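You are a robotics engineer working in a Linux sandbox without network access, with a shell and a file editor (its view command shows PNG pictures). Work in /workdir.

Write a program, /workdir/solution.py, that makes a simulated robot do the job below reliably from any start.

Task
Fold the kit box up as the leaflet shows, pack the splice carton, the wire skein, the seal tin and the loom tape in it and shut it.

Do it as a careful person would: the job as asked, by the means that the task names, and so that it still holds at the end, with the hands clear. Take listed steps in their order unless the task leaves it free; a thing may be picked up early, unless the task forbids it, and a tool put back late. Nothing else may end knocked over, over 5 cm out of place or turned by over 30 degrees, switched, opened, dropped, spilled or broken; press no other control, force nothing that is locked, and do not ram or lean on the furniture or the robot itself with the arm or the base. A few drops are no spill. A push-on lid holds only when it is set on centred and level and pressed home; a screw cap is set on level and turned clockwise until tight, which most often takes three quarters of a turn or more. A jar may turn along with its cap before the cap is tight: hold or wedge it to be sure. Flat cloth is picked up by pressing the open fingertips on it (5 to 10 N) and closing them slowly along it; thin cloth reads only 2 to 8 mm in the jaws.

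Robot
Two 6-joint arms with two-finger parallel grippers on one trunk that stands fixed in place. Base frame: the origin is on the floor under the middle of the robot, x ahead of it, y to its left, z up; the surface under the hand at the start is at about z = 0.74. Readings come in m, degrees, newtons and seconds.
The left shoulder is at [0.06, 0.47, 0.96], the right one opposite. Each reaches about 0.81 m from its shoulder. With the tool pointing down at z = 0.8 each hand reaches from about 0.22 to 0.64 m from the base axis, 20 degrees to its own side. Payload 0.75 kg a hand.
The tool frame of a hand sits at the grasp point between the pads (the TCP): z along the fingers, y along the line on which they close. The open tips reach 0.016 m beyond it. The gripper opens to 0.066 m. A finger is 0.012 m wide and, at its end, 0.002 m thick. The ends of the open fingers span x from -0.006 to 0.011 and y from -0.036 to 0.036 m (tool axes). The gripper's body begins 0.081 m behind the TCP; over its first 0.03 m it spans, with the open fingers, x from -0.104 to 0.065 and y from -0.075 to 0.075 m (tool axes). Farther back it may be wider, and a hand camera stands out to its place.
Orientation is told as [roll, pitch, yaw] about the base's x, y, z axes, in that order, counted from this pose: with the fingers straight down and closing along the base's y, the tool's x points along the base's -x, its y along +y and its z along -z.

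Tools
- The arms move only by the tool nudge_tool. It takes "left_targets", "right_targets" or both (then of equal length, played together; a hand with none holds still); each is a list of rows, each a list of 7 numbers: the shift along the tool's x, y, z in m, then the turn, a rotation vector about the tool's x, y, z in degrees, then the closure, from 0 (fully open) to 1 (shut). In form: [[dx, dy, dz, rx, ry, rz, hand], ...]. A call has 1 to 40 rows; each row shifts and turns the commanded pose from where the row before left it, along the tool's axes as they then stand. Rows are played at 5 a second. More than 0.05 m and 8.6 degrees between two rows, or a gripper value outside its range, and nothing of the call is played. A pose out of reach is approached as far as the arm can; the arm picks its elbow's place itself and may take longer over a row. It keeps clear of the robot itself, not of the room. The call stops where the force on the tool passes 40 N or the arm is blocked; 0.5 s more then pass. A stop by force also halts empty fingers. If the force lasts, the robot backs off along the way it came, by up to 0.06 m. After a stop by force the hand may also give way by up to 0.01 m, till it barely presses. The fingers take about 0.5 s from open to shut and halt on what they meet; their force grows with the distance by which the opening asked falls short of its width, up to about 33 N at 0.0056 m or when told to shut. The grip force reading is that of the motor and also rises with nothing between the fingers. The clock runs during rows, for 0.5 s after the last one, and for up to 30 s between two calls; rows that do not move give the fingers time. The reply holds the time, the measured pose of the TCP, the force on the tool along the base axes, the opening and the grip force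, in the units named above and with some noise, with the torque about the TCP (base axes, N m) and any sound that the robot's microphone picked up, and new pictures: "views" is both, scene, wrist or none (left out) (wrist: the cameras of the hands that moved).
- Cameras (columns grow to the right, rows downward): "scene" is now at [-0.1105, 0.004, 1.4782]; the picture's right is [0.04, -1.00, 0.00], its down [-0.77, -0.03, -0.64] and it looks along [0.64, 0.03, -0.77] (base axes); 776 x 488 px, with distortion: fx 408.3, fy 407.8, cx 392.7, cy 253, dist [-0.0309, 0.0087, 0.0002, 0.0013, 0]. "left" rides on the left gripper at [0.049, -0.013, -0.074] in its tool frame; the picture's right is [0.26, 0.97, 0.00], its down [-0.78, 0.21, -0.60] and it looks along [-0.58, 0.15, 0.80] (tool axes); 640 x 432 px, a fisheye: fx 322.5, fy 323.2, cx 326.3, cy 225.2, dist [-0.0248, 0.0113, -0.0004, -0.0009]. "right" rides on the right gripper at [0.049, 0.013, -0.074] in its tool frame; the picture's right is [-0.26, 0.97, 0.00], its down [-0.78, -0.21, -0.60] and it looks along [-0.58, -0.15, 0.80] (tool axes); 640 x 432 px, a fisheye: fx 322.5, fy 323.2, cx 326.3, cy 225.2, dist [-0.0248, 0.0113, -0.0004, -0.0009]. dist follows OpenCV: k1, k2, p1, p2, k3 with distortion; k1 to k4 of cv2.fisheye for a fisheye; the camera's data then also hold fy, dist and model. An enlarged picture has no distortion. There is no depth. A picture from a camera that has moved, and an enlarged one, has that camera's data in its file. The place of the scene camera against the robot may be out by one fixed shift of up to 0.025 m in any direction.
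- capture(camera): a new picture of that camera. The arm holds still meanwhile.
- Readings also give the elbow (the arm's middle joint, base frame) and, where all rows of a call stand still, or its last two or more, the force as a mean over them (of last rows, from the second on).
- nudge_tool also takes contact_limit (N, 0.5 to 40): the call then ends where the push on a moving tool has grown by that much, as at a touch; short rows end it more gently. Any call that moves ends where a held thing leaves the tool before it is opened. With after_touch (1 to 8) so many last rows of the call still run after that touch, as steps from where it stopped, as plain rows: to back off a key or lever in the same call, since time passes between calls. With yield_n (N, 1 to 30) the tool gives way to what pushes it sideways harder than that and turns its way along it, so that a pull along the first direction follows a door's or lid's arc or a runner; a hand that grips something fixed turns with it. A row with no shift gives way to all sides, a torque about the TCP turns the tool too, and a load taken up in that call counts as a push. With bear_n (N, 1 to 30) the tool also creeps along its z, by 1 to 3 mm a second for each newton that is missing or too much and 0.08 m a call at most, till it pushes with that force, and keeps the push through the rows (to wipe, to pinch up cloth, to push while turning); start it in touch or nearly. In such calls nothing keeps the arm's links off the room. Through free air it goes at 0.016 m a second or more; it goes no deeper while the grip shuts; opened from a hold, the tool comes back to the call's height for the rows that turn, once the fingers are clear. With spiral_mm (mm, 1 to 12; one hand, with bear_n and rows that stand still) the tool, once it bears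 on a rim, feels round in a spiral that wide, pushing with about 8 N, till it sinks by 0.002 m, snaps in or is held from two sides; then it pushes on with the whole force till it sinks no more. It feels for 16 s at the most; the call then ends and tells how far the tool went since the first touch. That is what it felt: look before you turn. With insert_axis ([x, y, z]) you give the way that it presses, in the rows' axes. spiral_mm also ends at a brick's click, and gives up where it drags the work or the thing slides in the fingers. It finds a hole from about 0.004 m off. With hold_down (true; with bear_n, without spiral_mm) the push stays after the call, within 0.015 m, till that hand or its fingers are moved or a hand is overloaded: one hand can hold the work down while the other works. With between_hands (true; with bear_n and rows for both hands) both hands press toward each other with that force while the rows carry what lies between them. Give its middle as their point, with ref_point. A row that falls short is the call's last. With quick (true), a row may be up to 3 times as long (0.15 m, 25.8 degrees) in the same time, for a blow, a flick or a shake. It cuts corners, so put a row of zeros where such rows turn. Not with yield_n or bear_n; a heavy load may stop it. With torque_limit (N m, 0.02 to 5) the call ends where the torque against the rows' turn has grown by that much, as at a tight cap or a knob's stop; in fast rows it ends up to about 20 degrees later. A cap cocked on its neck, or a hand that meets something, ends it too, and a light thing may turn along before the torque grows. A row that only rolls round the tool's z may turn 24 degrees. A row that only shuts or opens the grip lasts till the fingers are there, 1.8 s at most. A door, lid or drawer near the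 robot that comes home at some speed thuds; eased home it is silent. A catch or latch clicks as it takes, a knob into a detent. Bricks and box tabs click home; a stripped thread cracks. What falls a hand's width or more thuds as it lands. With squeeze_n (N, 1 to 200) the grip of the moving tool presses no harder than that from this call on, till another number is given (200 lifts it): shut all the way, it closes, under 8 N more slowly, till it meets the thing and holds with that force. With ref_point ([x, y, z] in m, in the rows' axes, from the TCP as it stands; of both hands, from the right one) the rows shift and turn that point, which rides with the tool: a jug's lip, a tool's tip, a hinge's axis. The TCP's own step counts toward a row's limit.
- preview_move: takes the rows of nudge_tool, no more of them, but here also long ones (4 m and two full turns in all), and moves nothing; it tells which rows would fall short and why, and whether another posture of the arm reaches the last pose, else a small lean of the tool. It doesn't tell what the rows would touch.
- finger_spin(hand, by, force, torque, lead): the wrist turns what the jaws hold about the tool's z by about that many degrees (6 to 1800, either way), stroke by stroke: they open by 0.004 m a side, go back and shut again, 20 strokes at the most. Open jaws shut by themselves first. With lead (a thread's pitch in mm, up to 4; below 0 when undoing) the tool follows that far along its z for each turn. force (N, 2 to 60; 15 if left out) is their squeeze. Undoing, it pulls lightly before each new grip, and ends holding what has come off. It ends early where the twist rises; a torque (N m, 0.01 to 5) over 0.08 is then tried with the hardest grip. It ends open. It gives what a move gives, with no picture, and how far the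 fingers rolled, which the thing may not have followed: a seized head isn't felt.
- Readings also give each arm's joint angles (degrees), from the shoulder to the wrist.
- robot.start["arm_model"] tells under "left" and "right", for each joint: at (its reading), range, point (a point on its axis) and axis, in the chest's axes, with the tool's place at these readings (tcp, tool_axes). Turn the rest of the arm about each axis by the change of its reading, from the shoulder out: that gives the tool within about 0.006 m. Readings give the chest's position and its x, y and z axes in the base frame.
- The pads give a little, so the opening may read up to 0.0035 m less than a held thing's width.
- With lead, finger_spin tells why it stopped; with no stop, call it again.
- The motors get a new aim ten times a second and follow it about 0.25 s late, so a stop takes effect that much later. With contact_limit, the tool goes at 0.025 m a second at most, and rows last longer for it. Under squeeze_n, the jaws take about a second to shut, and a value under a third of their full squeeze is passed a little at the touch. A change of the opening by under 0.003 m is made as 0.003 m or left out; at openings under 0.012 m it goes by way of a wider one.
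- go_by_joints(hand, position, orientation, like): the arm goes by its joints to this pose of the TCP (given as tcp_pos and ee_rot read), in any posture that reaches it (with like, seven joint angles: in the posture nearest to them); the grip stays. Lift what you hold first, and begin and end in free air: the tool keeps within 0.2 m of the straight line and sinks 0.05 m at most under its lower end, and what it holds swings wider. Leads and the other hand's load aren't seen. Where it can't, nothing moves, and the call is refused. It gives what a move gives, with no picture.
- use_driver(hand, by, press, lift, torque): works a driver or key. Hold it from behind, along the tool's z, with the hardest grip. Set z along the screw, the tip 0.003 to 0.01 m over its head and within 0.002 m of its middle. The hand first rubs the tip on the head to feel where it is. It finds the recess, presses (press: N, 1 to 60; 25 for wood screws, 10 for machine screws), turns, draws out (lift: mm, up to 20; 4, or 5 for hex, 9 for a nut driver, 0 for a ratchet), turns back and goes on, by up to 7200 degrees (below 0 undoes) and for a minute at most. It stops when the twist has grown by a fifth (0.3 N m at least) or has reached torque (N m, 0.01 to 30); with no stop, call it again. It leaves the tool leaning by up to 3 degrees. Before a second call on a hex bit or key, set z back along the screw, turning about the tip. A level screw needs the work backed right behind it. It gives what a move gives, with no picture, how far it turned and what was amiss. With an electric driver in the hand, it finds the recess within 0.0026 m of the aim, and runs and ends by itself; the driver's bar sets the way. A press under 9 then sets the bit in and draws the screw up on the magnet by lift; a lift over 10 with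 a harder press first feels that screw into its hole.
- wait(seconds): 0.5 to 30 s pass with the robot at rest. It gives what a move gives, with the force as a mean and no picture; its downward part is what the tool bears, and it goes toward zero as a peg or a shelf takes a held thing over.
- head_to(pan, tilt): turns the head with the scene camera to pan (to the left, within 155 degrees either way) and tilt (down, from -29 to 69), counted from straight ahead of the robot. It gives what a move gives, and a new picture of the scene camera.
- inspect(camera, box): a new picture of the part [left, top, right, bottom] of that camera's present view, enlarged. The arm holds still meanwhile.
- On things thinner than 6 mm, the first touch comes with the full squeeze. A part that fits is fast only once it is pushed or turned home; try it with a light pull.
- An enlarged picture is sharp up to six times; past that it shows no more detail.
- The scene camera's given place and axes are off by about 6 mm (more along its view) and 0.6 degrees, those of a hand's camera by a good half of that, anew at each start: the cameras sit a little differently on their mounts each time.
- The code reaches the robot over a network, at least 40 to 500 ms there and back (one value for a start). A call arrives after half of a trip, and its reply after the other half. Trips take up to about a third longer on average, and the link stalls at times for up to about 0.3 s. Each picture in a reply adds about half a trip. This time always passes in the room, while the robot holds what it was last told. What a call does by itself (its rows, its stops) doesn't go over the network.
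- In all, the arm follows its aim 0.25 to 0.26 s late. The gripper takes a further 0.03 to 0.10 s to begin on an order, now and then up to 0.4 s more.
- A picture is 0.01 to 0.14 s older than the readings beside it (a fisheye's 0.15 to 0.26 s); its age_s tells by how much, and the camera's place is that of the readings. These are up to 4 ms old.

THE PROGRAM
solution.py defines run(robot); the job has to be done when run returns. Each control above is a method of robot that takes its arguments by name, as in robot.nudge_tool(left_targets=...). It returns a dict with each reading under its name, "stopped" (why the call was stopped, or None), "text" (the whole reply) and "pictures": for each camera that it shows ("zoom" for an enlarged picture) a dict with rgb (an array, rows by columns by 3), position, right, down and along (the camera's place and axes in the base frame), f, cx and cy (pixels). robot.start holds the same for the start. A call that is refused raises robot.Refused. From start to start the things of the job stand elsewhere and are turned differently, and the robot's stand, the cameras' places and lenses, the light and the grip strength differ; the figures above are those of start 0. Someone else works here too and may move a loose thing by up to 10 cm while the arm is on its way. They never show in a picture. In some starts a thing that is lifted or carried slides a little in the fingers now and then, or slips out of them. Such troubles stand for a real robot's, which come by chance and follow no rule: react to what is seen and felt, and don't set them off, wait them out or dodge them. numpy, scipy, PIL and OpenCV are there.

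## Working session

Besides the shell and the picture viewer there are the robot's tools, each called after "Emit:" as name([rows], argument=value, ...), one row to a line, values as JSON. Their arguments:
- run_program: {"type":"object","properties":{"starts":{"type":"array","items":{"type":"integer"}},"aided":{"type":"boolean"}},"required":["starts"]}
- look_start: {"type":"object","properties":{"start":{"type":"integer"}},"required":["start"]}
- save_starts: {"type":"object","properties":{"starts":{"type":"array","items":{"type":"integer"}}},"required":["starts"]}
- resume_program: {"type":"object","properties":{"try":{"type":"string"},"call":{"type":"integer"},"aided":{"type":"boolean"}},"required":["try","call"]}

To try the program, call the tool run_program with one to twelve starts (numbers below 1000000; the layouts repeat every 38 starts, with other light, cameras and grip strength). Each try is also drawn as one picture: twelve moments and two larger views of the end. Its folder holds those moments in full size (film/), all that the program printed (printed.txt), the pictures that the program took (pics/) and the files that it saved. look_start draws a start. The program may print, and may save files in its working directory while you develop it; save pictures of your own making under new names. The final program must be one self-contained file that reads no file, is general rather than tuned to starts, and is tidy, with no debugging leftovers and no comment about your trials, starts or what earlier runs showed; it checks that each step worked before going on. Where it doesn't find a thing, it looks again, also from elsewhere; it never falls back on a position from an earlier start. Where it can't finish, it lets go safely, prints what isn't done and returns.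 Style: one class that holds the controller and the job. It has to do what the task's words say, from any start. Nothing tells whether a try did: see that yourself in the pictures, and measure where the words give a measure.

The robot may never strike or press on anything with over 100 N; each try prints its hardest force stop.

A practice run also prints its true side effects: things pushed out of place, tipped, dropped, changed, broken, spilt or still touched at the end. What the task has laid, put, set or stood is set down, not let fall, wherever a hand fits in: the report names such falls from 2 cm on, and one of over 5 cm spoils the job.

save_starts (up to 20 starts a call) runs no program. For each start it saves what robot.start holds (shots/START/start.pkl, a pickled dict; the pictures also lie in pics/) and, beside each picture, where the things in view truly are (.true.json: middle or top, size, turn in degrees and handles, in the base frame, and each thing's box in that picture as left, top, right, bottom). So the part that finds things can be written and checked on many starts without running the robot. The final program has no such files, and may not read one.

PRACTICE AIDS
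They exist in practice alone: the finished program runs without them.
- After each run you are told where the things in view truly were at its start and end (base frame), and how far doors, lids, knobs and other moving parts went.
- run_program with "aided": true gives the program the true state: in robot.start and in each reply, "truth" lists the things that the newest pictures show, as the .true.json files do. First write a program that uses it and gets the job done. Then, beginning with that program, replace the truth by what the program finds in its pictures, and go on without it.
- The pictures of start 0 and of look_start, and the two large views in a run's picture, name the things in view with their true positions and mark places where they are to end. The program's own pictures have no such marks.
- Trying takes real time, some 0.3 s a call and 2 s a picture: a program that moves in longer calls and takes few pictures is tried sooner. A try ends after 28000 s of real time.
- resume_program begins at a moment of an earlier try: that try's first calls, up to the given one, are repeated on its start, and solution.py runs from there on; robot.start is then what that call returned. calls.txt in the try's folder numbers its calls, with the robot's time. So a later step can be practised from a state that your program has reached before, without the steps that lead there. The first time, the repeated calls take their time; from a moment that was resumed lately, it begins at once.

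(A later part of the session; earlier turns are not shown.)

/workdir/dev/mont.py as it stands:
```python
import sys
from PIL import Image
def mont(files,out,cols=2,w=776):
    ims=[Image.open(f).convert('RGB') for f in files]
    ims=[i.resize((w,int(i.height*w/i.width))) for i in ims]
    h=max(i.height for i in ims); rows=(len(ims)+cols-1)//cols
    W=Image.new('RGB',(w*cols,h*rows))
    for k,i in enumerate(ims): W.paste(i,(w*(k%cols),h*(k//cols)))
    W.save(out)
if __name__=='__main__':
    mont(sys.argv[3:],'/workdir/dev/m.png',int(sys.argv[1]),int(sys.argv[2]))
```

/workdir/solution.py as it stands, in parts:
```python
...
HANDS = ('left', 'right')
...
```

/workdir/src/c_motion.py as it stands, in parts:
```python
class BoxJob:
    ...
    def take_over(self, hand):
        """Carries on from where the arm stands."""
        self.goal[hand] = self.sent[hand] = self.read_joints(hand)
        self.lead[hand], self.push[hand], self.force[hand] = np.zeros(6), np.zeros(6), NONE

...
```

```bash
cd /workdir; ls; ls src dev; wc -l src/*; cat src/a_geom.py
```

```text
dev
pics
runs
shots
solution.py
src
start0
dev:
cal0.py
cal1.py
cal2.py
geom0.py
kin.py
last.sh
layouts.py
lib0.py
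lib1.py
lib2.py
m.png
m2.png
mk.py
mk2.py
mock.py
mock2.py
mont.py
rect.py
stiff.py
t.py
true_pose.json
vis0.py

src:
a_geom.py
c_motion.py
e_fold.py
z_dev.py
  166 src/a_geom.py
  132 src/c_motion.py
  136 src/e_fold.py
   66 src/z_dev.py
  500 total
"""Folds the kit box, packs the four things and shuts it.

Lengths are in mm, angles in degrees and forces in N. The box frame has its origin under the middle
of the box's floor, x away from the robot and y toward the lid. Where the lid lies to the robot's
right, that frame is mirrored and the hands swap their parts.
"""
from collections import namedtuple

import cv2
import numpy as np
from scipy.ndimage import map_coordinates
from scipy.optimize import least_squares
from scipy.spatial.transform import Rotation

DEG = np.pi / 180
X, Y, Z = np.eye(3)
NONE = np.zeros(3)
HANDS = ('left', 'right')
TABLE_Z = 740.0


def unit(v):
    return np.asarray(v, float) / np.linalg.norm(v)


def turn(vector):
    """Rotation matrix of a rotation vector."""
    return cv2.Rodrigues(np.asarray(vector, float) * DEG)[0]


def turn_vector(matrix):
    return Rotation.from_matrix(matrix).as_rotvec() / DEG


def sin(angle):
    return np.sin(angle * DEG)


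def cos(angle):
    return np.cos(angle * DEG)


def bearing(v):
    return np.arctan2(v[1], v[0]) / DEG


def sweep(start, end, step):
    """Values from just after start to end, at most step apart."""
    return np.linspace(start, end, int(abs(end - start) / step) + 2)[1:]


# ---------------------------------------------------------------------------------------- arms

Arm = namedtuple('Arm', 'shoulder upper fore hand')
Way = namedtuple('Way', 'point axes gap force', defaults=(NONE,))  # point: midway between the tips

OPEN = 66.0
TIP = np.array([2.0, 0.0, 16.0])                            # end of the fingers, from the TCP
TOOL = np.array([[0, 0, 1], [0, 1, 0], [-1, 0, 0]], float)  # tool axes in the last link
STIFFNESS = np.array([46, 240, 150, 60, 200, 30]) * 1000 * DEG  # N mm per degree
FRICTION_LAG = np.array([0.1, 0.6, 0.37, 0.15, 0.19, 0.12])
JOINT_LOW = np.array([-170, -175, 12, -170, -100, -170])
JOINT_HIGH = np.array([170, -11, 162, 170, 122, 170])


def forward(arm, joints):
    """Fingertip, tool axes and the fingertip's Jacobian (mm per radian)."""
    frame, point, pivots, axes = np.eye(3), arm.shoulder, [], []
    for axis, angle, length in zip((Z, Y, Y, X, Y, X), joints, (0, arm.upper, arm.fore, 0, 0, arm.hand)):
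        pivots.append(point)
        axes.append(frame @ axis)
        frame = frame @ turn(axis * angle)
        point = point + length * frame[:, 0]
    tip = point + frame @ TOOL @ TIP
    return tip, frame @ TOOL, np.cross(axes, tip - np.array(pivots)).T


def to_wrist(arm, tip, axes):
    return tip - axes @ (TIP + arm.hand * Z) - arm.shoulder


def inverse(arm, tip, axes):
    """Joint angles, elbow up, that put the fingertip there or as near as the arm reaches."""
    wrist = to_wrist(arm, tip, axes)
    a, b, far = arm.upper, arm.fore, np.linalg.norm(wrist)
    rise = np.arcsin(wrist[2] / far) + np.arccos(min(1, (a * a + far * far - b * b) / (2 * a * far)))
    bend = np.arccos(min(1, (far * far - a * a - b * b) / (2 * a * b)))
    rest = (turn(Z * bearing(wrist)) @ turn(Y * (bend - rise) / DEG)).T @ axes @ TOOL.T
    return np.array([bearing(wrist) * DEG, -rise, bend, np.arctan2(rest[1, 0], -rest[2, 0]),
                     np.arccos(np.clip(rest[0, 0], -1, 1)), np.arctan2(rest[0, 1], rest[0, 2])]) / DEG


def tool(yaw, lean_x=0, lean_y=0):
    """Axes of a downward tool turned by yaw, then leant so that it points toward +x and +y."""
    slope = np.tan(np.array([lean_x, lean_y]) * DEG)
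    steep = max(np.hypot(*slope), 1e-9)
    lean = np.array([slope[1], -slope[0], 0]) / steep * np.arctan(steep) / DEG
    return turn(lean) @ turn(Z * yaw) @ np.diag([-1.0, 1, -1])


def by_finger(point, axes, side, force=NONE, gap=OPEN):
    """The waypoint that puts one fingertip, the one toward side, at point."""
    return Way(point - np.sign(axes[:, 1] @ side) * axes[:, 1] * gap / 2, axes, gap, force)


# ----------------------------------------------------------------------------------------- box

Panel = namedtuple('Panel', 'parent hinge out depth outline')
CARD = 2.8


def blank():
    """The panels of the flat blank, each with the middle of its crease and the way out from it."""
    panels = {}

    def add(name, parent, hinge, out, outline):
        hinge, outline = np.r_[hinge, 0.0], np.c_[np.array(outline), np.zeros(len(outline))]
        if cv2.contourArea(outline[:, :2].astype('f4'), True) < 0:
            outline = outline[::-1]
        panels[name] = Panel(parent, hinge, out, ((outline - hinge) @ out).max(), outline)

    def across(name, parent, y0, y1, half0, half1):
        add(name, parent, (0, y0), np.sign(y1) * Y, [(half0, y0), (half1, y1), (-half1, y1), (-half0, y0)])

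    across('floor', None, -96.5, 96.6, 91.5, 91.5)
    across('front wall', 'floor', -96.5, -144.5, 93, 93)
    across('wall top', 'front wall', -144.5, -151.3, 88.8, 88.8)
    across('inner wall', 'wall top', -151.3, -196.6, 88.8, 85.8)
    across('back wall', 'floor', 96.6, 144.6, 91.5, 91.5)
    across('lid', 'back wall', 144.6, 327.5, 87.3, 87.3)
    across('flap', 'lid', 327.5, 366.7, 82, 70.5)
    for side, s in (('near', -1), ('far', 1)):
        for name, parent, hinge, out, outline in (
                ('side', 'floor', (91.5, 0), s * X, [(91.5, -93.2), (139.6, -93.2), (139.6, 93.2), (91.5, 93.2)]),
                ('front ear', side + ' side', (116.4, -93.2), -Y,
                 [(95, -93.2), (137.8, -93.2), (137.8, -132.8), (128, -152.5), (95, -152.5)]),
                ('back ear', side + ' side', (116.4, 93.2), Y,
                 [(95, 93.2), (137.8, 93.2), (137.8, 129), (128, 148), (95, 148)]),
                ('wing', 'lid', (87.3, 235.2), s * X,
                 [(87.3, 150.7), (95.5, 152), (104, 157.3), (112, 166), (120.3, 179), (126.8, 193.7),
                  (126.8, 305), (87.3, 319.7)])):
            add(f'{side} {name}', parent, np.array(hinge) * (s, 1), out, np.array(outline) * (s, 1))
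    return panels


PANELS = blank()
CREASES = [name for name in PANELS if name != 'floor']
SIDES = ['far side', 'near side']
EARS = ['far front ear', 'near front ear', 'far back ear', 'near back ear']
WINGS = ['far wing', 'near wing']


def panel_frame(box, name):
    """Rotation and shift from the flat blank to the box frame; box holds the angle of each crease."""
    panel = PANELS[name]
    if panel.parent is None:
        return np.eye(3), Z * CARD / 2
    rotation, shift = panel_frame(box, panel.parent)
    fold = turn(np.array([panel.out[1], -panel.out[0], 0]) * box[name])
    return rotation @ fold, shift + rotation @ (panel.hinge - fold @ panel.hinge)


def on_panel(box, name, point):
    """Where a point of the flat blank lies on the folded box."""
    rotation, shift = panel_frame(box, name)
    return rotation @ point + shift
```

```bash
cd /workdir; cat src/c_motion.py src/e_fold.py src/z_dev.py
```

```text
class BoxJob:
    """The controller and the job. A step that goes amiss raises RuntimeError."""

    def __init__(self, robot):
        self.robot, self.reading = robot, robot.start
        self.arm = {}
        for hand in HANDS:
            model = robot.start['arm_model'][hand]
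            points = 1000 * np.array([model['point'][1], model['point'][3], model['point'][5], model['tcp']])
            self.arm[hand] = Arm(points[0] + 1000 * np.array(robot.start['chest position']),
                                 *np.linalg.norm(np.diff(points, axis=0), axis=1))
        self.offset = {hand: np.zeros(6) for hand in HANDS}  # true joint angles less read ones
        self.goal, self.sent, self.lead, self.push, self.force, self.gap = {}, {}, {}, {}, {}, {}
        for hand in HANDS:
            self.take_over(hand)
            self.gap[hand] = OPEN
        self.box = dict.fromkeys(['x', 'y', 'yaw', *CREASES], 0.0)
        self.mirror = np.eye(3)
        self.front, self.rear = 'right', 'left'  # the hands at the front wall's end and at the lid's

    # ------------------------------------------------------------------------------ controller

    def read_joints(self, hand):
        axes = Rotation.from_euler('xyz', self.reading[hand + '_ee_rot'], degrees=True).as_matrix() @ tool(0)
        return inverse(self.arm[hand], 1000 * np.array(self.reading[hand + '_tcp_pos']) + axes @ TIP, axes)

    def take_over(self, hand):
        """Carries on from where the arm stands."""
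        self.goal[hand] = self.sent[hand] = self.read_joints(hand)
        self.lead[hand], self.push[hand], self.force[hand] = np.zeros(6), np.zeros(6), NONE

    def frame(self, box=None):
        """Axes and origin of the box frame in the base frame."""
        box = box or self.box
        return turn(Z * box['yaw']) @ self.mirror, np.array([box['x'], box['y'], TABLE_Z])

    def joints_for(self, hand, way):
        axes, origin = self.frame()
        return inverse(self.arm[hand], origin + axes @ way.point, axes @ way.axes @ self.mirror) - self.offset[hand]

    def way_of(self, hand, joints=None):
        """The hand's aim, or its pose at these joint readings, as a waypoint in the box frame."""
        axes, origin = self.frame()
        tip, held, _ = forward(self.arm[hand], (self.goal[hand] if joints is None else joints) + self.offset[hand])
        return Way(axes.T @ (tip - origin), axes.T @ held @ self.mirror, self.gap[hand], axes.T @ self.force[hand])

    def where(self, hand):
        return self.way_of(hand, self.read_joints(hand)).point

    def line(self, hand, ways, pace=10, start=None):
        """Rows of joints, opening and force that lead straight through the waypoints, pace mm a row."""
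        last, rows = start or self.way_of(hand), []
        for way in ways:
            swing = turn_vector(way.axes @ last.axes.T)
            count = int(max(np.linalg.norm(way.point - last.point) / pace, np.linalg.norm(swing) / 6,
                            np.linalg.norm(way.force - last.force) / 5)) + 1
            for t in np.arange(1, count + 1) / count:
                between = Way(last.point + t * (way.point - last.point), turn(t * swing) @ last.axes, way.gap)
                force = self.frame()[0] @ (last.force + t * (way.force - last.force))
                rows.append((self.joints_for(hand, between), way.gap, force))
            last = way
        return rows

    def swing(self, hand, joints, gap, start=None):
        """Rows that lead through free air by the joints, the fingertips keeping to a straight line."""
        arm, start = self.arm[hand], self.goal[hand] if start is None else start
        first, last = forward(arm, start)[0], forward(arm, joints)[0]
        path, cost, before = [], [], forward(arm, start)
        for t in np.linspace(0, 1, 25):
            between = start + t * (joints - start)
            for _ in range(3):
                tip, axes, jacobian = forward(arm, between)
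                lever, miss = jacobian[:, :3], first + t * (last - first) - tip
                between[:3] += np.linalg.solve(lever.T @ lever + 900 * np.eye(3), lever.T @ miss) / DEG
            path.append(between)
            cost.append(max(np.linalg.norm(tip - before[0]) / 36, np.linalg.norm(turn_vector(axes @ before[1].T)) / 7,
                            abs(joints - start).max() / 25 / 12, 1e-6))
            before = tip, axes
        cost = np.cumsum(cost)
        return [(np.array([np.interp(c, cost, angles) for angles in np.transpose(path)]), gap, NONE)
                for c in sweep(0, cost[-1], 1)]

    def row(self, hand, joints, gap, force):
        """One row for the robot. The aim leads by the joints' friction and by what the force bends them."""
        if (joints < JOINT_LOW).any() or (joints > JOINT_HIGH).any():
            raise RuntimeError(f'the {hand} arm does not reach')
        arm = self.arm[hand]
        push = forward(arm, joints)[2].T @ force / STIFFNESS
        moved = joints + push - self.goal[hand] - self.push[hand]
        lead = np.clip(self.lead[hand] + 10 * moved, -FRICTION_LAG, FRICTION_LAG)
        (tip, axes, _), (new_tip, new_axes, _) = forward(arm, self.sent[hand]), forward(arm, joints + push + lead)
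        self.goal[hand], self.sent[hand], self.lead[hand] = joints, joints + push + lead, lead
        self.push[hand], self.force[hand], self.gap[hand] = push, force, gap
        shift = axes.T @ (new_tip - new_axes @ TIP - tip + axes @ TIP)
        return [float(v) for v in (*shift / 1000, *turn_vector(axes.T @ new_axes), 1 - gap / OPEN)]

    def play(self, paths, settle=0, **options):
        """Plays each hand's rows, and then as many still ones as settle says."""
        count = max(map(len, paths.values())) + settle
        for first in range(0, count, 40):
            targets = {hand + '_targets': [self.row(hand, *rows[min(i, len(rows) - 1)])
                                           for i in range(first, min(count, first + 40))]
                       for hand, rows in paths.items()}
            self.reading = self.robot.nudge_tool(**targets, **options)
            if self.reading['stopped'] or 'now the measured' in self.reading['text']:
                for hand in paths:
                    self.take_over(hand)
                raise RuntimeError(f'a move was cut short ({self.reading["stopped"]})')

    def move(self, hand, ways, pace=10, settle=0, **options):
        self.play({hand: self.line(hand, ways, pace)}, settle, **options)

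    def approach(self, hand, way, back):
        """Goes through the air to a place back from the waypoint, then straight to it."""
        entry = way._replace(point=way.point + back)
        self.play({hand: self.swing(hand, self.joints_for(hand, entry), way.gap) + self.line(hand, [way], 20, entry)})

    def withdraw(self, hand, *shifts, gap=None):
        """Eases off and draws the hand back by one shift after the other."""
        way = self.way_of(hand)
        self.move(hand, [Way(way.point + shift, way.axes, way.gap if gap is None else gap)
                         for shift in np.cumsum([NONE, *shifts], axis=0)], 25)

    def park(self, *hands):
        """Takes the hands out of the camera's view of the table."""
        self.play({hand: self.swing(hand, np.array([-8 if hand == 'left' else 8, -78, 90, 0, 75, 0.0]), self.gap[hand])
                   for hand in hands})

    def wait(self, seconds):
        self.reading = self.robot.wait(seconds=seconds)

    # --------------------------------------------------------------------------------- folding

    def hold(self, hand, x, y, axes, force=15):
        """Presses a point of the blank flat on the table with the shut fingers."""
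        name = 'lid' if y > PANELS['lid'].hinge[1] else 'floor'
        arc = [on_panel({key: angle * share for key, angle in self.box.items()}, name, np.array([x, y, CARD / 2]))
               for share in np.linspace(1, 0, 6 if name == 'lid' else 1)]
        self.approach(hand, Way(arc[0] + 12 * Z, axes, 0), 90 * Z)
        self.move(hand, [Way(point, axes, 0) for point in arc] + [Way(arc[-1], axes, 0, -force * Z)])

    def touch_down(self, hand, way):
        """Feels for the table from 5 mm over the waypoint. Returns how far from it the fingers came to rest."""
        before = None
        for height in np.arange(5, -9, -1.5):
            self.move(hand, [way._replace(point=way.point + height * Z)], 4, 2 * (before is None))
            miss = self.where(hand) - way.point
            if miss[2] - height > 2.5 or (before is not None and before - miss[2] < 0.75):
                return miss
            before = miss[2]
        raise RuntimeError('the fingers did not meet the table')

    def scoop(self, hand, crease, name, x, axes, angle, force):
        """Rubs the end of a flat panel up with a fingertip until the crease takes a set. The finger slides up
        to the edge on a circle round the shoulder: pushed away from the shoulder, it digs in or rides over."""
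        panel, (frame, origin) = PANELS[name], self.frame()
        out, end = panel.out, panel.hinge * Y + panel.depth * panel.out + x * X
        slide = unit(frame.T @ np.cross(Z, origin + frame @ end - self.arm[hand].shoulder))
        slide *= -np.sign(slide @ out)
        run_up = 9 * slide / (slide @ out)
        self.approach(hand, by_finger(end + run_up + 14 * Z, axes, out), 70 * Z)
        miss = self.touch_down(hand, by_finger(end + run_up, axes, out))
        self.move(hand, [by_finger(end + miss, axes, out, 5 * slide + lift * Z) for lift in sweep(-1, 0.5, 0.3)], 4)
        miss[:2] = (self.where(hand) - by_finger(end, axes, out).point)[:2]
        self.move(hand, [by_finger(end + miss + rise * Z, axes, out, Z / 2 - force * out) for rise in (0, 1, 2, 3, 5)]
                  + [by_finger(on_panel({**self.box, crease: fold}, name, end) + miss, axes, out,
                               force * (sin(20 - fold) * Z - cos(20 - fold) * out)) for fold in sweep(2, angle, 4)])
        self.withdraw(hand, 25 * out + 10 * Z)

    def lever_side(self, hand, side, ear):
        """Slides a finger under the scooped ear, pinches it and levers the side off the table with it."""
        out, rest, angle = PANELS[side].out, self.box[side], 52
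        spot, axes = PANELS[ear].hinge + 2 * out - 26 * Y, turn(X * 45) @ tool(0, -10 * out[0])

        def way(fold, gap, force=0):
            roll = turn(np.cross(out, Z) * fold)
            point = on_panel({**self.box, ear: 45, side: fold}, ear, spot)
            return Way(point, roll @ axes, gap, force * roll @ unit(2 * Z - out))

        self.approach(hand, by_finger(spot - 48 * Y + 7 * Z, axes, -Y, gap=40), 30 * Z - 10 * Y)
        self.move(hand, [by_finger(spot - 12 * Y + 7 * Z, axes, -Y, gap=40),
                         by_finger(way(rest, 0).point - 6 * Z, axes, -Y, gap=26), way(rest, 14)] + [way(rest, 0)] * 3)
        self.move(hand, [way(fold, 0, 3) for fold in sweep(rest, angle, 5)] + [way(angle, 0, 3)] * 10)
        self.move(hand, [way(fold, 0) for fold in sweep(angle, angle / 2, 5)] + [way(angle / 2, 30)] * 2)
        self.withdraw(hand, -60 * way(angle / 2, 0).axes[:, 2])

    def crease(self, hand, name, point, axes, angle):
        """Pinches a panel that stands in the air, at a point and with axes given on the flat blank, and folds it."""
        def way(fold, gap):
            rotation, shift = panel_frame({**self.box, name: fold}, name)
            return Way(rotation @ point + shift, rotation @ axes, gap)

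        rest = self.box[name]
        self.approach(hand, way(rest, 50), -60 * way(rest, 50).axes[:, 2])
        self.move(hand, [way(rest, 0)] * 4)
        self.move(hand, [way(fold, 0) for fold in sweep(rest, angle, 5)] + [way(angle, 0)] * 8)
        self.move(hand, [way(fold, 0) for fold in sweep(angle, angle / 2, 5)] + [way(angle / 2, 40)] * 3)
        self.withdraw(hand, -80 * way(angle / 2, 40).axes[:, 2])

    def push_over(self, hand, name, along, stance, angle):
        """Pushes a half-raised panel on past upright with one finger and keeps it there while its crease yields.
        stance lists the panel's angle and, for each, the tool's yaw and leans."""
        panel, rest = PANELS[name], self.box[name]
        foot, bite = panel.hinge + along + CARD / 2 * Z, 12
        folds, *leans = np.transpose(stance)

        def way(fold, force, back=0):
            axes = tool(*(np.interp(fold, folds, values) for values in leans))
            up = cos(fold) * panel.out + sin(fold) * Z
            ahead = cos(fold) * Z - sin(fold) * panel.out
            point = foot + panel.depth * up - bite * (Z if fold < 90 else up) - CARD / 2 * ahead
            if fold < 90:
                ahead = (cos(fold) * Z / 2 - panel.out) / (cos(fold) ** 2 / 2 + sin(fold))
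            back += 6 * abs(axes[:, 0] @ panel.out)
            return by_finger(point + back * panel.out, axes, panel.out, force * ahead, 56)

        def resistance(fold):
            return min(5 * (fold - rest), 90 + fold / 2) / (panel.depth - bite * (fold > 90))

        self.approach(hand, way(rest, 0, 12), 80 * Z)
        for part in np.array_split(np.r_[rest, sweep(rest, angle, 8)], 5):
            self.move(hand, [way(fold, resistance(fold)) for fold in part])
        self.wait(6)
        self.move(hand, [way(fold, resistance(angle) * (fold - 90) / (angle - 90)) for fold in sweep(angle, 90, 12)])
        self.withdraw(hand, 70 * Z)

    def push_ear(self, hand, name, axes, angle):
        """Sweeps an ear of a standing side inward with the shut fingers and keeps it there."""
        panel, rest = PANELS[name], self.box[name]
        spot = panel.hinge + 33 * panel.out + 10 * np.sign(panel.hinge[0]) * X

        def way(fold, force=0.0):
            rotation, shift = panel_frame({**self.box, name: fold}, name)
            return Way(rotation @ (spot - 10 * Z) + shift, axes, 0, force * rotation[:, 2])

        self.approach(hand, way(rest - 20), 80 * Z)
        self.move(hand, [way(fold, np.clip((fold - rest) / 20, 0, 1.5)) for fold in sweep(rest - 20, angle, 14)])
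        self.wait(5)
        self.move(hand, [way(fold) for fold in sweep(angle, 60, 20)], 15)
        self.withdraw(hand, 80 * Z)

    def roll_front(self, hand):
        """Stands the scooped front wall up, rolls its inner wall over the ears and squeezes the tabs home.
        One finger leads the inner wall all the way; the other comes to back the front wall."""
        spot, outside = PANELS['inner wall'].hinge - 31 * Y - 2 * Z, PANELS['front wall'].hinge[1] - 2

        def way(front, top, inner, force, gap=50):
            box = {**self.box, 'front wall': front, 'wall top': top, 'inner wall': inner}
            point = on_panel(box, 'inner wall', spot)
            if front < 90:
                point = on_panel(box, 'inner wall', spot - 14 * Y) - 14 * Z
            lean = 25 * (1 - inner / 90)
            if inner > 0:
                gap = min(gap, (point[1] - outside) / cos(lean))
            return by_finger(point, tool(0, 0, lean), Y, force * (cos(top) * Y - sin(top) * cos(inner) * Z), gap)

        rest = self.box['front wall']
        first = way(rest, 0, 0, 0)
        self.approach(hand, first._replace(point=first.point - 12 * Y), 30 * Z - 10 * Y)
        self.move(hand, [first] + [way(fold, 0, 0, 1.5) for fold in sweep(rest, 90, 8)])
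        self.move(hand, [way(90, fold, 0, 3.5) for fold in sweep(0, 45, 10)])
        self.move(hand, [way(90, fold, 0, 3.5) for fold in sweep(45, 90, 10)])
        self.move(hand, [way(90, 90, fold, 3.5) for fold in sweep(0, 40, 12)])
        self.move(hand, [way(90, 90, fold, 3.5) for fold in sweep(40, 75, 12)])
        self.move(hand, [Way(np.array([0, -93.1, 18]), tool(0), 0, -2 * Z)], settle=4)
        self.withdraw(hand, NONE, NONE, 70 * Z, gap=40)


import pickle, copy, json, sys
np.set_printoptions(precision=1,suppress=True,linewidth=200)
OFF={23:{'left':[0.89,0.41,-0.87,-2.11,2.26,-3.01],'right':[-0.48,-1.02,1.35,3.23,-2.77,-1.13]},18:{'left':[0.42,0.11,-0.52,-1.29,1.18,-2.12],'right':[-1.67,-0.57,0.66,5.01,-1.03,-0.41]}}
def short(n): return ''.join(w[0] for w in n.split()[:-1])+n.split()[-1][:1 if ' ' in n else 2].upper()+('i' if 'wing' in n else '')
class Counter:
    def __init__(s,robot,job,n): s.r=robot; s.job=job; s.n=n; s.start=robot.start; s.Refused=robot.Refused; s.last=robot.start
    def __getattr__(s,name):
        def f(**kw):
            s.n+=1; s.last=getattr(s.r,name)(**kw); return s.last
        return f
class Dev(BoxJob):
    verbose=True
    def __init__(s,robot,start=None):
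        st=pickle.loads(bytes.fromhex(STATE)) if STATE else None
        robot=Counter(robot,s,st['n'] if st else 0)
        if st: s.__dict__.update(st); s.robot=robot; s.reading=robot.start
        else:
            super().__init__(robot); s.shown={}; s.cam0={k:v for k,v in robot.start['pictures']['scene'].items() if k!='rgb'}
            if start is not None: s.offset={h:np.array(OFF[start][h]) for h in HANDS}
        s.states={}; s.log=[]
    def save(s):
        s.meas={h:s.read_joints(h) for h in HANDS}; s.n=s.robot.n; s.states[s.n]=copy.deepcopy({k:v for k,v in s.__dict__.items() if k not in('robot','reading','states','log','verbose','arm')}); s.states[s.n]['arm_']={h:tuple(a) for h,a in s.arm.items()}; pickle.dump(s.states,open('states.pkl','wb'))
    def __getattr__(s,k):
        if k=='arm': s.arm={h:Arm(*a) for h,a in s.__dict__['arm_'].items()}; return s.arm
        raise AttributeError(k)
    def truth(s):
        T=s.robot.last.get('truth') or []; b=[t for t in T if t['name']=='kit box']; m=s.mirror[1,1]; out={}; piv=[]
        for t in T:
            if 'now' in t and t['name'].startswith('kit box'):
                n=t['name'][8:].replace('left','near' if m>0 else 'far').replace('right','far' if m>0 else 'near').replace('lid ',''); out[n]=t['now']; piv.append((n,np.array(t['pivot'])*1000))
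        if b:
            b=b[0]; K=['x','y','yaw']
            def res(v):
                box={**s.box,**out,**dict(zip(K,v))}; A,o=s.frame(box)
                return np.concatenate([o+A@on_panel(box,'floor',NONE)-np.array(b['centre'])*1000,[(v[2]-b['yaw']+90)%180-90]]+[o+A@on_panel(box,n,PANELS[n].hinge)-p for n,p in piv if PANELS[n].parent=='floor' or (PANELS[n].parent in out and n in('lid','flap','wall top') and 'back wall' in out)])
            out.update(zip(K,map(float,least_squares(res,[b['centre'][0]*1000,b['centre'][1]*1000,(b['yaw']+90)%180-90]).x))); out['tilt']=b['tilt']
        return out
    def note(s,txt):
        t=s.truth(); ch={k:v for k,v in t.items() if abs(v-s.shown.get(k,0))>1.4}; s.shown.update(ch)
        print(s.robot.n,txt,'|',' '.join(f'{short(k)}={v:.0f}' for k,v in ch.items()))
    def cheat(s,**guess):
        s.box.update(guess)
        if not (s.robot.r.mock is True): s.box.update(s.truth())
        s.save()
    def play(s,paths,settle=0,**kw):
        if (s.robot.r.mock is True): s.robot.r.check(s,paths)
        try: super().play(paths,settle,**kw)
        finally:
            f=sys._getframe(1)
            while f.f_code.co_name in('move',): f=f.f_back
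            txt=f.f_code.co_name[:6]
            for h in paths:
                p=s.way_of(h,s.read_joints(h)).point; I=lambda v:','.join('%d'%round(x) for x in v)
                txt+=f" {h[0]} {I(p)} e{I(p-s.way_of(h).point)} F{I(s.reading[h+'_wrist_force'])} g{s.reading[h+'_finger_gap']*1000:.1f}"
            extra=[l for l in s.reading['text'].split('\n') if not l.startswith(('left_','right_','time_s','chest','head','left joints','right joints'))]
            if extra: txt+=' !!'+str(extra)[:300]
            if (s.verbose and f.f_code.co_name not in('approach','withdraw','park')) or extra: s.note(txt)
            s.save()
    def wait(s,t): super().wait(t); s.save()
    def pic(s,p=(0,60,20),half=85):
        A,o=s.frame(); c=s.cam0; d=(o+A@p)/1000-c['position']; z=d@c['along']
        u=c['cx']+c['f']*(d@c['right'])/z; v=c['cy']+c['f']*(d@c['down'])/z
        r=s.robot.inspect(camera='scene',box=[int(u-half*1.59),int(v-half),int(u+half*1.59),int(v+half)]); s.note('pic'); s.save()
        s.log.append((s.robot.n,r['pictures'].get('zoom'),{**s.box,**s.shown,**s.truth()},s.truth(),dict(s.goal))); pickle.dump(s.log,open('log.pkl','wb'))
```

```bash
cd /workdir; cat dev/mk2.py dev/mock2.py dev/last.sh; ls runs; ls runs/039_start23; cat runs/039_start23/printed.txt | head -50
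```

```text
import sys,pickle,glob,os
st=''
if len(sys.argv)>2: st=pickle.dumps(pickle.load(open(glob.glob(f'/workdir/runs/{sys.argv[1]}*/states.pkl')[0],'rb'))[int(sys.argv[2])]).hex()
src=''.join(open(f).read() for f in sorted(glob.glob('/workdir/src/[a-x]_*.py')))
open('/workdir/solution.py','w').write(src+f'\nSTATE="{st}"\n'+open('/workdir/src/z_dev.py').read()+sys.stdin.read())
if not os.environ.get('NOMOCK'): os.system('python3 /workdir/dev/mock2.py')
"""Kinematic stand-in: reach, singularity and clearance checks for experiment scripts."""
import sys,pickle,json,os,io,contextlib,runpy,numpy as np,cv2
from scipy.spatial.transform import Rotation
from scipy.spatial import cKDTree
os.makedirs('/tmp/mock',exist_ok=True); os.chdir('/tmp/mock'); M=runpy.run_path('/workdir/solution.py'); globals().update({k:v for k,v in M.items() if not k.startswith('__')})
def boxpts(x,y,z,st=12):
    g=np.stack(np.meshgrid(*[np.linspace(a,b,int((b-a)/st)+2) for a,b in(x,y,z)],indexing='ij'),-1); m=np.ones(g.shape[:3],bool); m[1:-1,1:-1,1:-1]=0; return g[m]
BODY=np.r_[boxpts((-22,22),(-75,75),(-110,-81)),boxpts((-104,0),(-45,45),(-150,-105)),boxpts((30,65),(-30,30),(-100,-70)),boxpts((-28,28),(-35,35),(-225,-110))]-TIP
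def fingers(g): return np.array([[sx*(5.5+.36*t if t<70 else 25),sy*(g/2+w),-t] for t in range(25,97,10) for sx in(-1,0,1) for sy in(-1,1) for w in(.1*t,min(2+.46*t,36))])
def cloud(j,h,q,g):
    w=j.way_of(h,q); return w.point+BODY@w.axes.T, w.point+fingers(g)@w.axes.T
class Mock:
    mock=True
    class Refused(Exception): pass
    def __init__(s,start,st):
        s.start=pickle.load(open(f'/workdir/shots/{start}/start.pkl','rb')); s.start['truth']=json.load(open(f'/workdir/shots/{start}/pics/000_scene.true.json'))['things']; s.job=None
    def check(s,j,paths):
        s.job=j; lo=dict(sing=99,hh=99,table=99,box=99,lim=99,plat=99); who=''
        for i in range(max(map(len,paths.values()))):
            C={}
            for h in HANDS:
                q,g,_=paths[h][min(i,len(paths[h])-1)] if h in paths else (j.goal[h],j.gap[h],0); C[h]=cloud(j,h,q,g)
                if h in paths:
                    lo['sing']=min(lo['sing'],q[4]); lo['lim']=min(lo['lim'],(q-JOINT_LOW).min(),(JOINT_HIGH-q).min()); lo['table']=min(lo['table'],C[h][0][:,2].min())
                    A,o=j.frame(); W=o+C[h][0]@A.T; lo['plat']=min(lo['plat'],np.hypot(np.maximum(W[:,0]-170,0),np.maximum(W[:,2]-830,0)).min())
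                    for n,p in PANELS.items():
                        R,t=panel_frame(j.box,n); L=(C[h][0]-t)@R; d=np.linalg.norm(L-np.clip(L,p.outline.min(0),p.outline.max(0)),axis=1).min()
                        if d<lo['box']: lo['box']=d; who=n
            lo['hh']=min(lo['hh'],cKDTree(np.vstack(C['left'])).query(np.vstack(C['right']),distance_upper_bound=99)[0].min())
        f=sys._getframe(2); names=[]
        while f.f_code.co_name!='run': names.append(f.f_code.co_name); f=f.f_back
        bad={k:round(v) for k,v in lo.items() if v<dict(sing=18,hh=22,table=15,box=12,lim=5,plat=10)[k]}
        if bad: print('WARN',j.robot.n+1,names[::-1][:2],bad,who if 'box' in bad else '',[p[-1][0].round() for p in paths.values()],file=sys.stderr)
    def reply(s):
        r=dict(s.start)
        for h in HANDS if s.job else ():
            p,R,_=forward(s.job.arm[h],s.job.goal[h]); p=p+Z*max(0,740-p[2]+abs(R[2,1])*s.job.gap[h]/2); r[h+'_tcp_pos']=(p-R@TIP)/1000; r[h+'_ee_rot']=Rotation.from_matrix(R@tool(0)).as_euler('xyz',degrees=True); r[h+'_finger_gap']=max(s.job.gap[h],2)/1000
        return r
    def nudge_tool(s,**kw):
        for h in HANDS:
            for row in kw.get(h+'_targets',[]): assert np.linalg.norm(row[:3])<=0.05 and np.linalg.norm(row[3:6])<=8.6,row
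        return s.reply()
    def wait(s,**kw): return s.reply()
    inspect=capture=wait
out=io.StringIO()
try:
    with contextlib.redirect_stdout(out): run(Mock(23,None))
    print('mock ok')
except Exception as e:
    import traceback; print(out.getvalue()[-200:]); print(traceback.format_exc()[-700:])
#!/bin/bash
# montage of the newest run's pictures: last.sh cols width [sed range]
d=$(ls -d /workdir/runs/* | tail -1); python3 /workdir/dev/mont.py ${1:-2} ${2:-640} $(ls $d/pics/*.png | grep -v /000_ | sed -n "${3:-p}")
003_start1
004_start1
005_start23
005_start8
006_start18
006_start23
007_start23
008_start23
009_start23
010_start23
011_start23
012_start23
013_start23
014_start23
015_start23
016_start23
017_start23
018_start23
019_start23
020_start23
021_start23
022_start23
023_start23
024_start23
025_start23
026_start23
027_start23
028_start23
029_start23
030_start23
031_start23
032_start23
033_start23
034_start23
035_start23
036_start23
037_start23
038_start23
039_start23
calls.txt
film
film.png
printed.txt
solution.py
states.pkl
8 scoop r 114,-115,15 e0,0,0 F2,0,0 g66.1 !!['stops so far: 1, the hardest at 40 N', 'stopped in row 7 (left hand): the force on the tool passed its limit at 40 N (the readings are from after the stop); the commanded pose is now the measured one'] | X=430 Y=-55
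Traceback (most recent call last):
  File "solution.py", line 509, in run
    j.scoop(F,ear,ear,s*111+4,tool(0,0,20),54,4); j.cheat(**{ear:24}); assert j.box[ear]>10
    ~~~~~~~^^^^^^^^^^^^^^^^^^^^^^^^^^^^^^^^^^^^^
  File "solution.py", line 331, in scoop
    self.move(hand, [by_finger(end + miss, axes, out, 5 * slide + lift * Z) for lift in sweep(-1, 0.5, 0.3)], 4)
    ~~~~~~~~~^^^^^^^^^^^^^^^^^^^^^^^^^^^^^^^^^^^^^^^^^^^^^^^^^^^^^^^^^^^^^^^^^^^^^^^^^^^^^^^^^^^^^^^^^^^^^^^^^^^
  File "solution.py", line 279, in move
    self.play({hand: self.line(hand, ways, pace)}, settle, **options)
    ~~~~~~~~~^^^^^^^^^^^^^^^^^^^^^^^^^^^^^^^^^^^^^^^^^^^^^^^^^^^^^^^^
  File "solution.py", line 485, in play
    try: super().play(paths,settle,**kw)
         ~~~~~~~~~~~~^^^^^^^^^^^^^^^^^^^
  File "solution.py", line 276, in play
    raise RuntimeError(f'a move was cut short ({self.reading["stopped"]})')
RuntimeError: a move was cut short (stopped in row 7 (left hand): the force on the tool passed its limit at 40 N (the readings are from after the stop); the commanded pose is now the measured one)
```

```bash
cd /workdir; python3 - <<'E'
import re
p='src/c_motion.py'; s=open(p).read()
s=s.replace("""                for hand in paths:
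                    self.take_over(hand)""","""                for hand in HANDS:
                    self.take_over(hand)""")
open(p,'w').write(s)
p='src/e_fold.py'; s=open(p).read()
s=s.replace("axes, force=15):","axes, force=11):").replace("5 * slide + lift * Z","4 * slide + lift * Z")
open(p,'w').write(s)
E
tail -22 runs/039_start23/solution.py; cat runs/037_start23/printed.txt; tail -15 runs/036_start23/solution.py; cat runs/038_start23/printed.txt | head -30
```

```text
                txt+=f" {h[0]} {I(p)} e{I(p-s.way_of(h).point)} F{I(s.reading[h+'_wrist_force'])} g{s.reading[h+'_finger_gap']*1000:.1f}"
            extra=[l for l in s.reading['text'].split('\n') if not l.startswith(('left_','right_','time_s','chest','head','left joints','right joints'))]
            if extra: txt+=' !!'+str(extra)[:300]
            if (s.verbose and f.f_code.co_name not in('approach','withdraw','park')) or extra: s.note(txt)
            s.save()
    def wait(s,t): super().wait(t); s.save()
    def pic(s,p=(0,60,20),half=85):
        A,o=s.frame(); c=s.cam0; d=(o+A@p)/1000-c['position']; z=d@c['along']
        u=c['cx']+c['f']*(d@c['right'])/z; v=c['cy']+c['f']*(d@c['down'])/z
        r=s.robot.inspect(camera='scene',box=[int(u-half*1.59),int(v-half),int(u+half*1.59),int(v+half)]); s.note('pic'); s.save()
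        s.log.append((s.robot.n,r['pictures'].get('zoom'),{**s.box,**s.shown,**s.truth()},s.truth(),dict(s.goal))); pickle.dump(s.log,open('log.pkl','wb'))
def run(robot):
    j=Dev(robot,23); F,B=j.front,j.rear
    for s,n in((1,'far'),(-1,'near')):
        side,ear=n+' side',n+' front ear'; j.verbose=s<0
        if s<0: j.hold(B,-s*15,25,tool(70,10,-27))
        j.cheat()
        j.scoop(F,ear,ear,s*111+4,tool(0,0,20),54,4); j.cheat(**{ear:24}); assert j.box[ear]>10
        j.lever_side(F,side,ear); j.cheat(**{ear:23,side:25})
        j.push_over(F,side,-70*Y,[(55,-s*90,-s*6,18+7*s),(88,-s*18,0,8),(120,-s*18,0,8),(145,-s*35,0,5)],148)
        j.withdraw(B,100*Z); j.park(F); j.cheat(**{ear:0,side:86})
    j.park(B); j.pic((0,0,20),60); j.cheat()
6 touch_ r 116,-129,11 e0,0,-2 F0,0,2 g66.1 | 
7 touch_ r 116,-129,11 e0,0,-1 F-2,-1,7 g65.9 | 
8 scoop r 113,-114,13 e1,6,1 F0,-6,-1 g66.1 | Y=-56
9 scoop r 113,-99,51 e0,-7,-8 F-3,-7,4 g66.1 | ffE=42
12 lever_ r 118,-107,22 e0,5,2 F8,5,2 g2.0 | 
13 lever_ r 92,-111,31 e-2,0,-3 F6,2,-3 g1.8 | ffE=45 fS=51
14 lever_ r 107,-112,26 e-1,-1,-4 F-2,-1,0 g29.9 | ffE=24 fS=25
17 pic | ffE=22
19 push_o r 99,-77,20 e2,-4,-7 F9,2,-3 g56.5 | fS=44
20 push_o r 96,-101,28 e6,-6,-5 F6,0,0 g56.3 | ffE=17 fS=77 X=430
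21 push_o r 81,-105,28 e5,-6,-4 F7,-1,4 g56.2 | ffE=-4 fS=112
22 push_o r 70,-104,22 e5,-6,-2 F7,0,6 g56.3 | ffE=-10 fS=136 fbE=-2
23 push_o r 59,-101,20 e13,-7,5 F1,-3,18 g55.8 | ffE=-15 fS=142 fbE=-14
25 push_o r 91,-100,30 e1,-2,-4 F-3,-2,1 g56.0 | ffE=-6 fS=96 fbE=-12
29 pic | fS=86
31 hold l 16,16,1 e1,1,-2 F4,-6,20 g0.0 | 
33 touch_ r -108,-132,12 e-1,-3,-2 F0,0,1 g65.9 | 
34 touch_ r -108,-132,10 e0,-3,-2 F0,-1,5 g65.9 | 
35 touch_ r -108,-132,10 e0,-2,0 F-2,-3,10 g65.9 | 
36 scoop r -108,-119,14 e4,4,3 F-2,-8,0 g66.1 | 
37 scoop r -112,-93,55 e-3,4,-3 F0,-1,-3 g65.9 | 
Traceback (most recent call last):
  File "solution.py", line 480, in run
    j.scoop(F,ear,ear,s*112,tool(0,0,15),52,4.5); j.cheat(**{ear:24}); assert j.box[ear]>10
                                                                              ^^^^^^^^^^^^^
AssertionError
    def pic(s,p=(0,60,20),half=85):
        A,o=s.frame(); c=s.cam0; d=(o+A@p)/1000-c['position']; z=d@c['along']
        u=c['cx']+c['f']*(d@c['right'])/z; v=c['cy']+c['f']*(d@c['down'])/z
        r=s.robot.inspect(camera='scene',box=[int(u-half*1.59),int(v-half),int(u+half*1.59),int(v+half)]); s.note('pic'); s.save()
        s.log.append((s.robot.n,r['pictures'].get('zoom'),{**s.box,**s.shown,**s.truth()},s.truth(),dict(s.goal))); pickle.dump(s.log,open('log.pkl','wb'))
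def run(robot):
    j=Dev(robot,23); j.box.update(j.truth()); F,B=j.front,j.rear
    j.park(*HANDS); j.pic(); j.cheat()
    for s,n in((1,'far'),(-1,'near')):
        side,ear=n+' side',n+' front ear'
        j.hold(B,-s*15,15,tool(70,10,-27)); j.cheat()
        j.scoop(F,ear,ear,s*112,tool(0,0,9),50,3); j.cheat(**{ear:24})
        j.lever_side(F,side,ear); j.park(F); j.pic((0,-50,20),50); j.cheat(**{ear:23,side:25})
        j.push_over(F,side,-72*Y,[(55,-s*90,-s*6,18+7*s),(88,-s*18,0,8),(140,-s*18,0,8),(160,-s*40,0,5)],158)
        j.park(F); j.withdraw(B,100*Z); j.pic((0,-50,20),50); j.cheat(**{ear:0,side:92})
5 pic | 
-1 15 1 4 8 -2 0 z1.6 | 8,-11,-0.1 N16 e0.0 | -3,1,0.5 N-0 e0.2 | -3,1,7.4 N-2 e7.3
-1 15 1 6 8 0 0.1 z1.4 | -7,1,0.4 N3 e0.2 | -7,1,0.4 N2 e0.2 | -7,2,6.9 N-2 e7.0
-1 15 0.5 4 8 -2 0 z1.6 | 2,-13,-0.5 N18 e0.3 | -6,2,1.6 N0 e0.6 | -5,2,6.5 N-2 e6.6
-1 15 1 2.5 8 0 1 z1.5 | -3,-2,0.1 N0 e0.5 | -1,1,1.4 N-1 e0.5 | -0,2,6.1 N-2 e5.6
-1 28 1 4 8 -2 0 z2.1 | -5,3,-0.1 N4 e0.6 | -6,3,0.0 N-1 e0.8 | -5,3,4.9 N-2 e5.7
-1 8 1 4 8 -2 0 z1.1 | 9,-15,0.0 N16 e0.6 | -8,3,0.9 N-1 e0.8 | -7,3,7.1 N-3 e7.4
50 pic | Y=-56
1 15 1 4 8 -2 0 z2.5 | -6,3,-0.1 N1 e-0.0 | -6,3,0.2 N0 e0.3 | -5,4,3.3 N-2 e3.4
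1 15 1 6 8 0 0.1 z2.9 | -7,4,-0.4 N2 e1.0 | -7,4,-0.4 N2 e1.0 | -9,5,0.7 N-1 e2.8
1 15 0.5 4 8 -2 0 z2.3 | -0,-11,0.0 N10 e1.2 | -8,5,1.4 N-0 e2.3 | -10,5,1.7 N-2 e3.3
1 15 1 2.5 8 0 1 z2.6 | 1,-12,-0.0 N5 e1.2 | -8,5,1.6 N-0 e2.8 | -8,6,3.9 N-2 e5.4
1 28 1 4 8 -2 0 z3.6 | -6,6,-0.3 N4 e0.6 | -6,6,0.3 N-0 e1.6 | -8,6,1.5 N-2 e2.6
1 8 1 4 8 -2 0 z2.6 | -6,5,-0.3 N4 e1.2 | -6,6,1.1 N0 e2.5 | -7,6,2.5 N-2 e4.5
```

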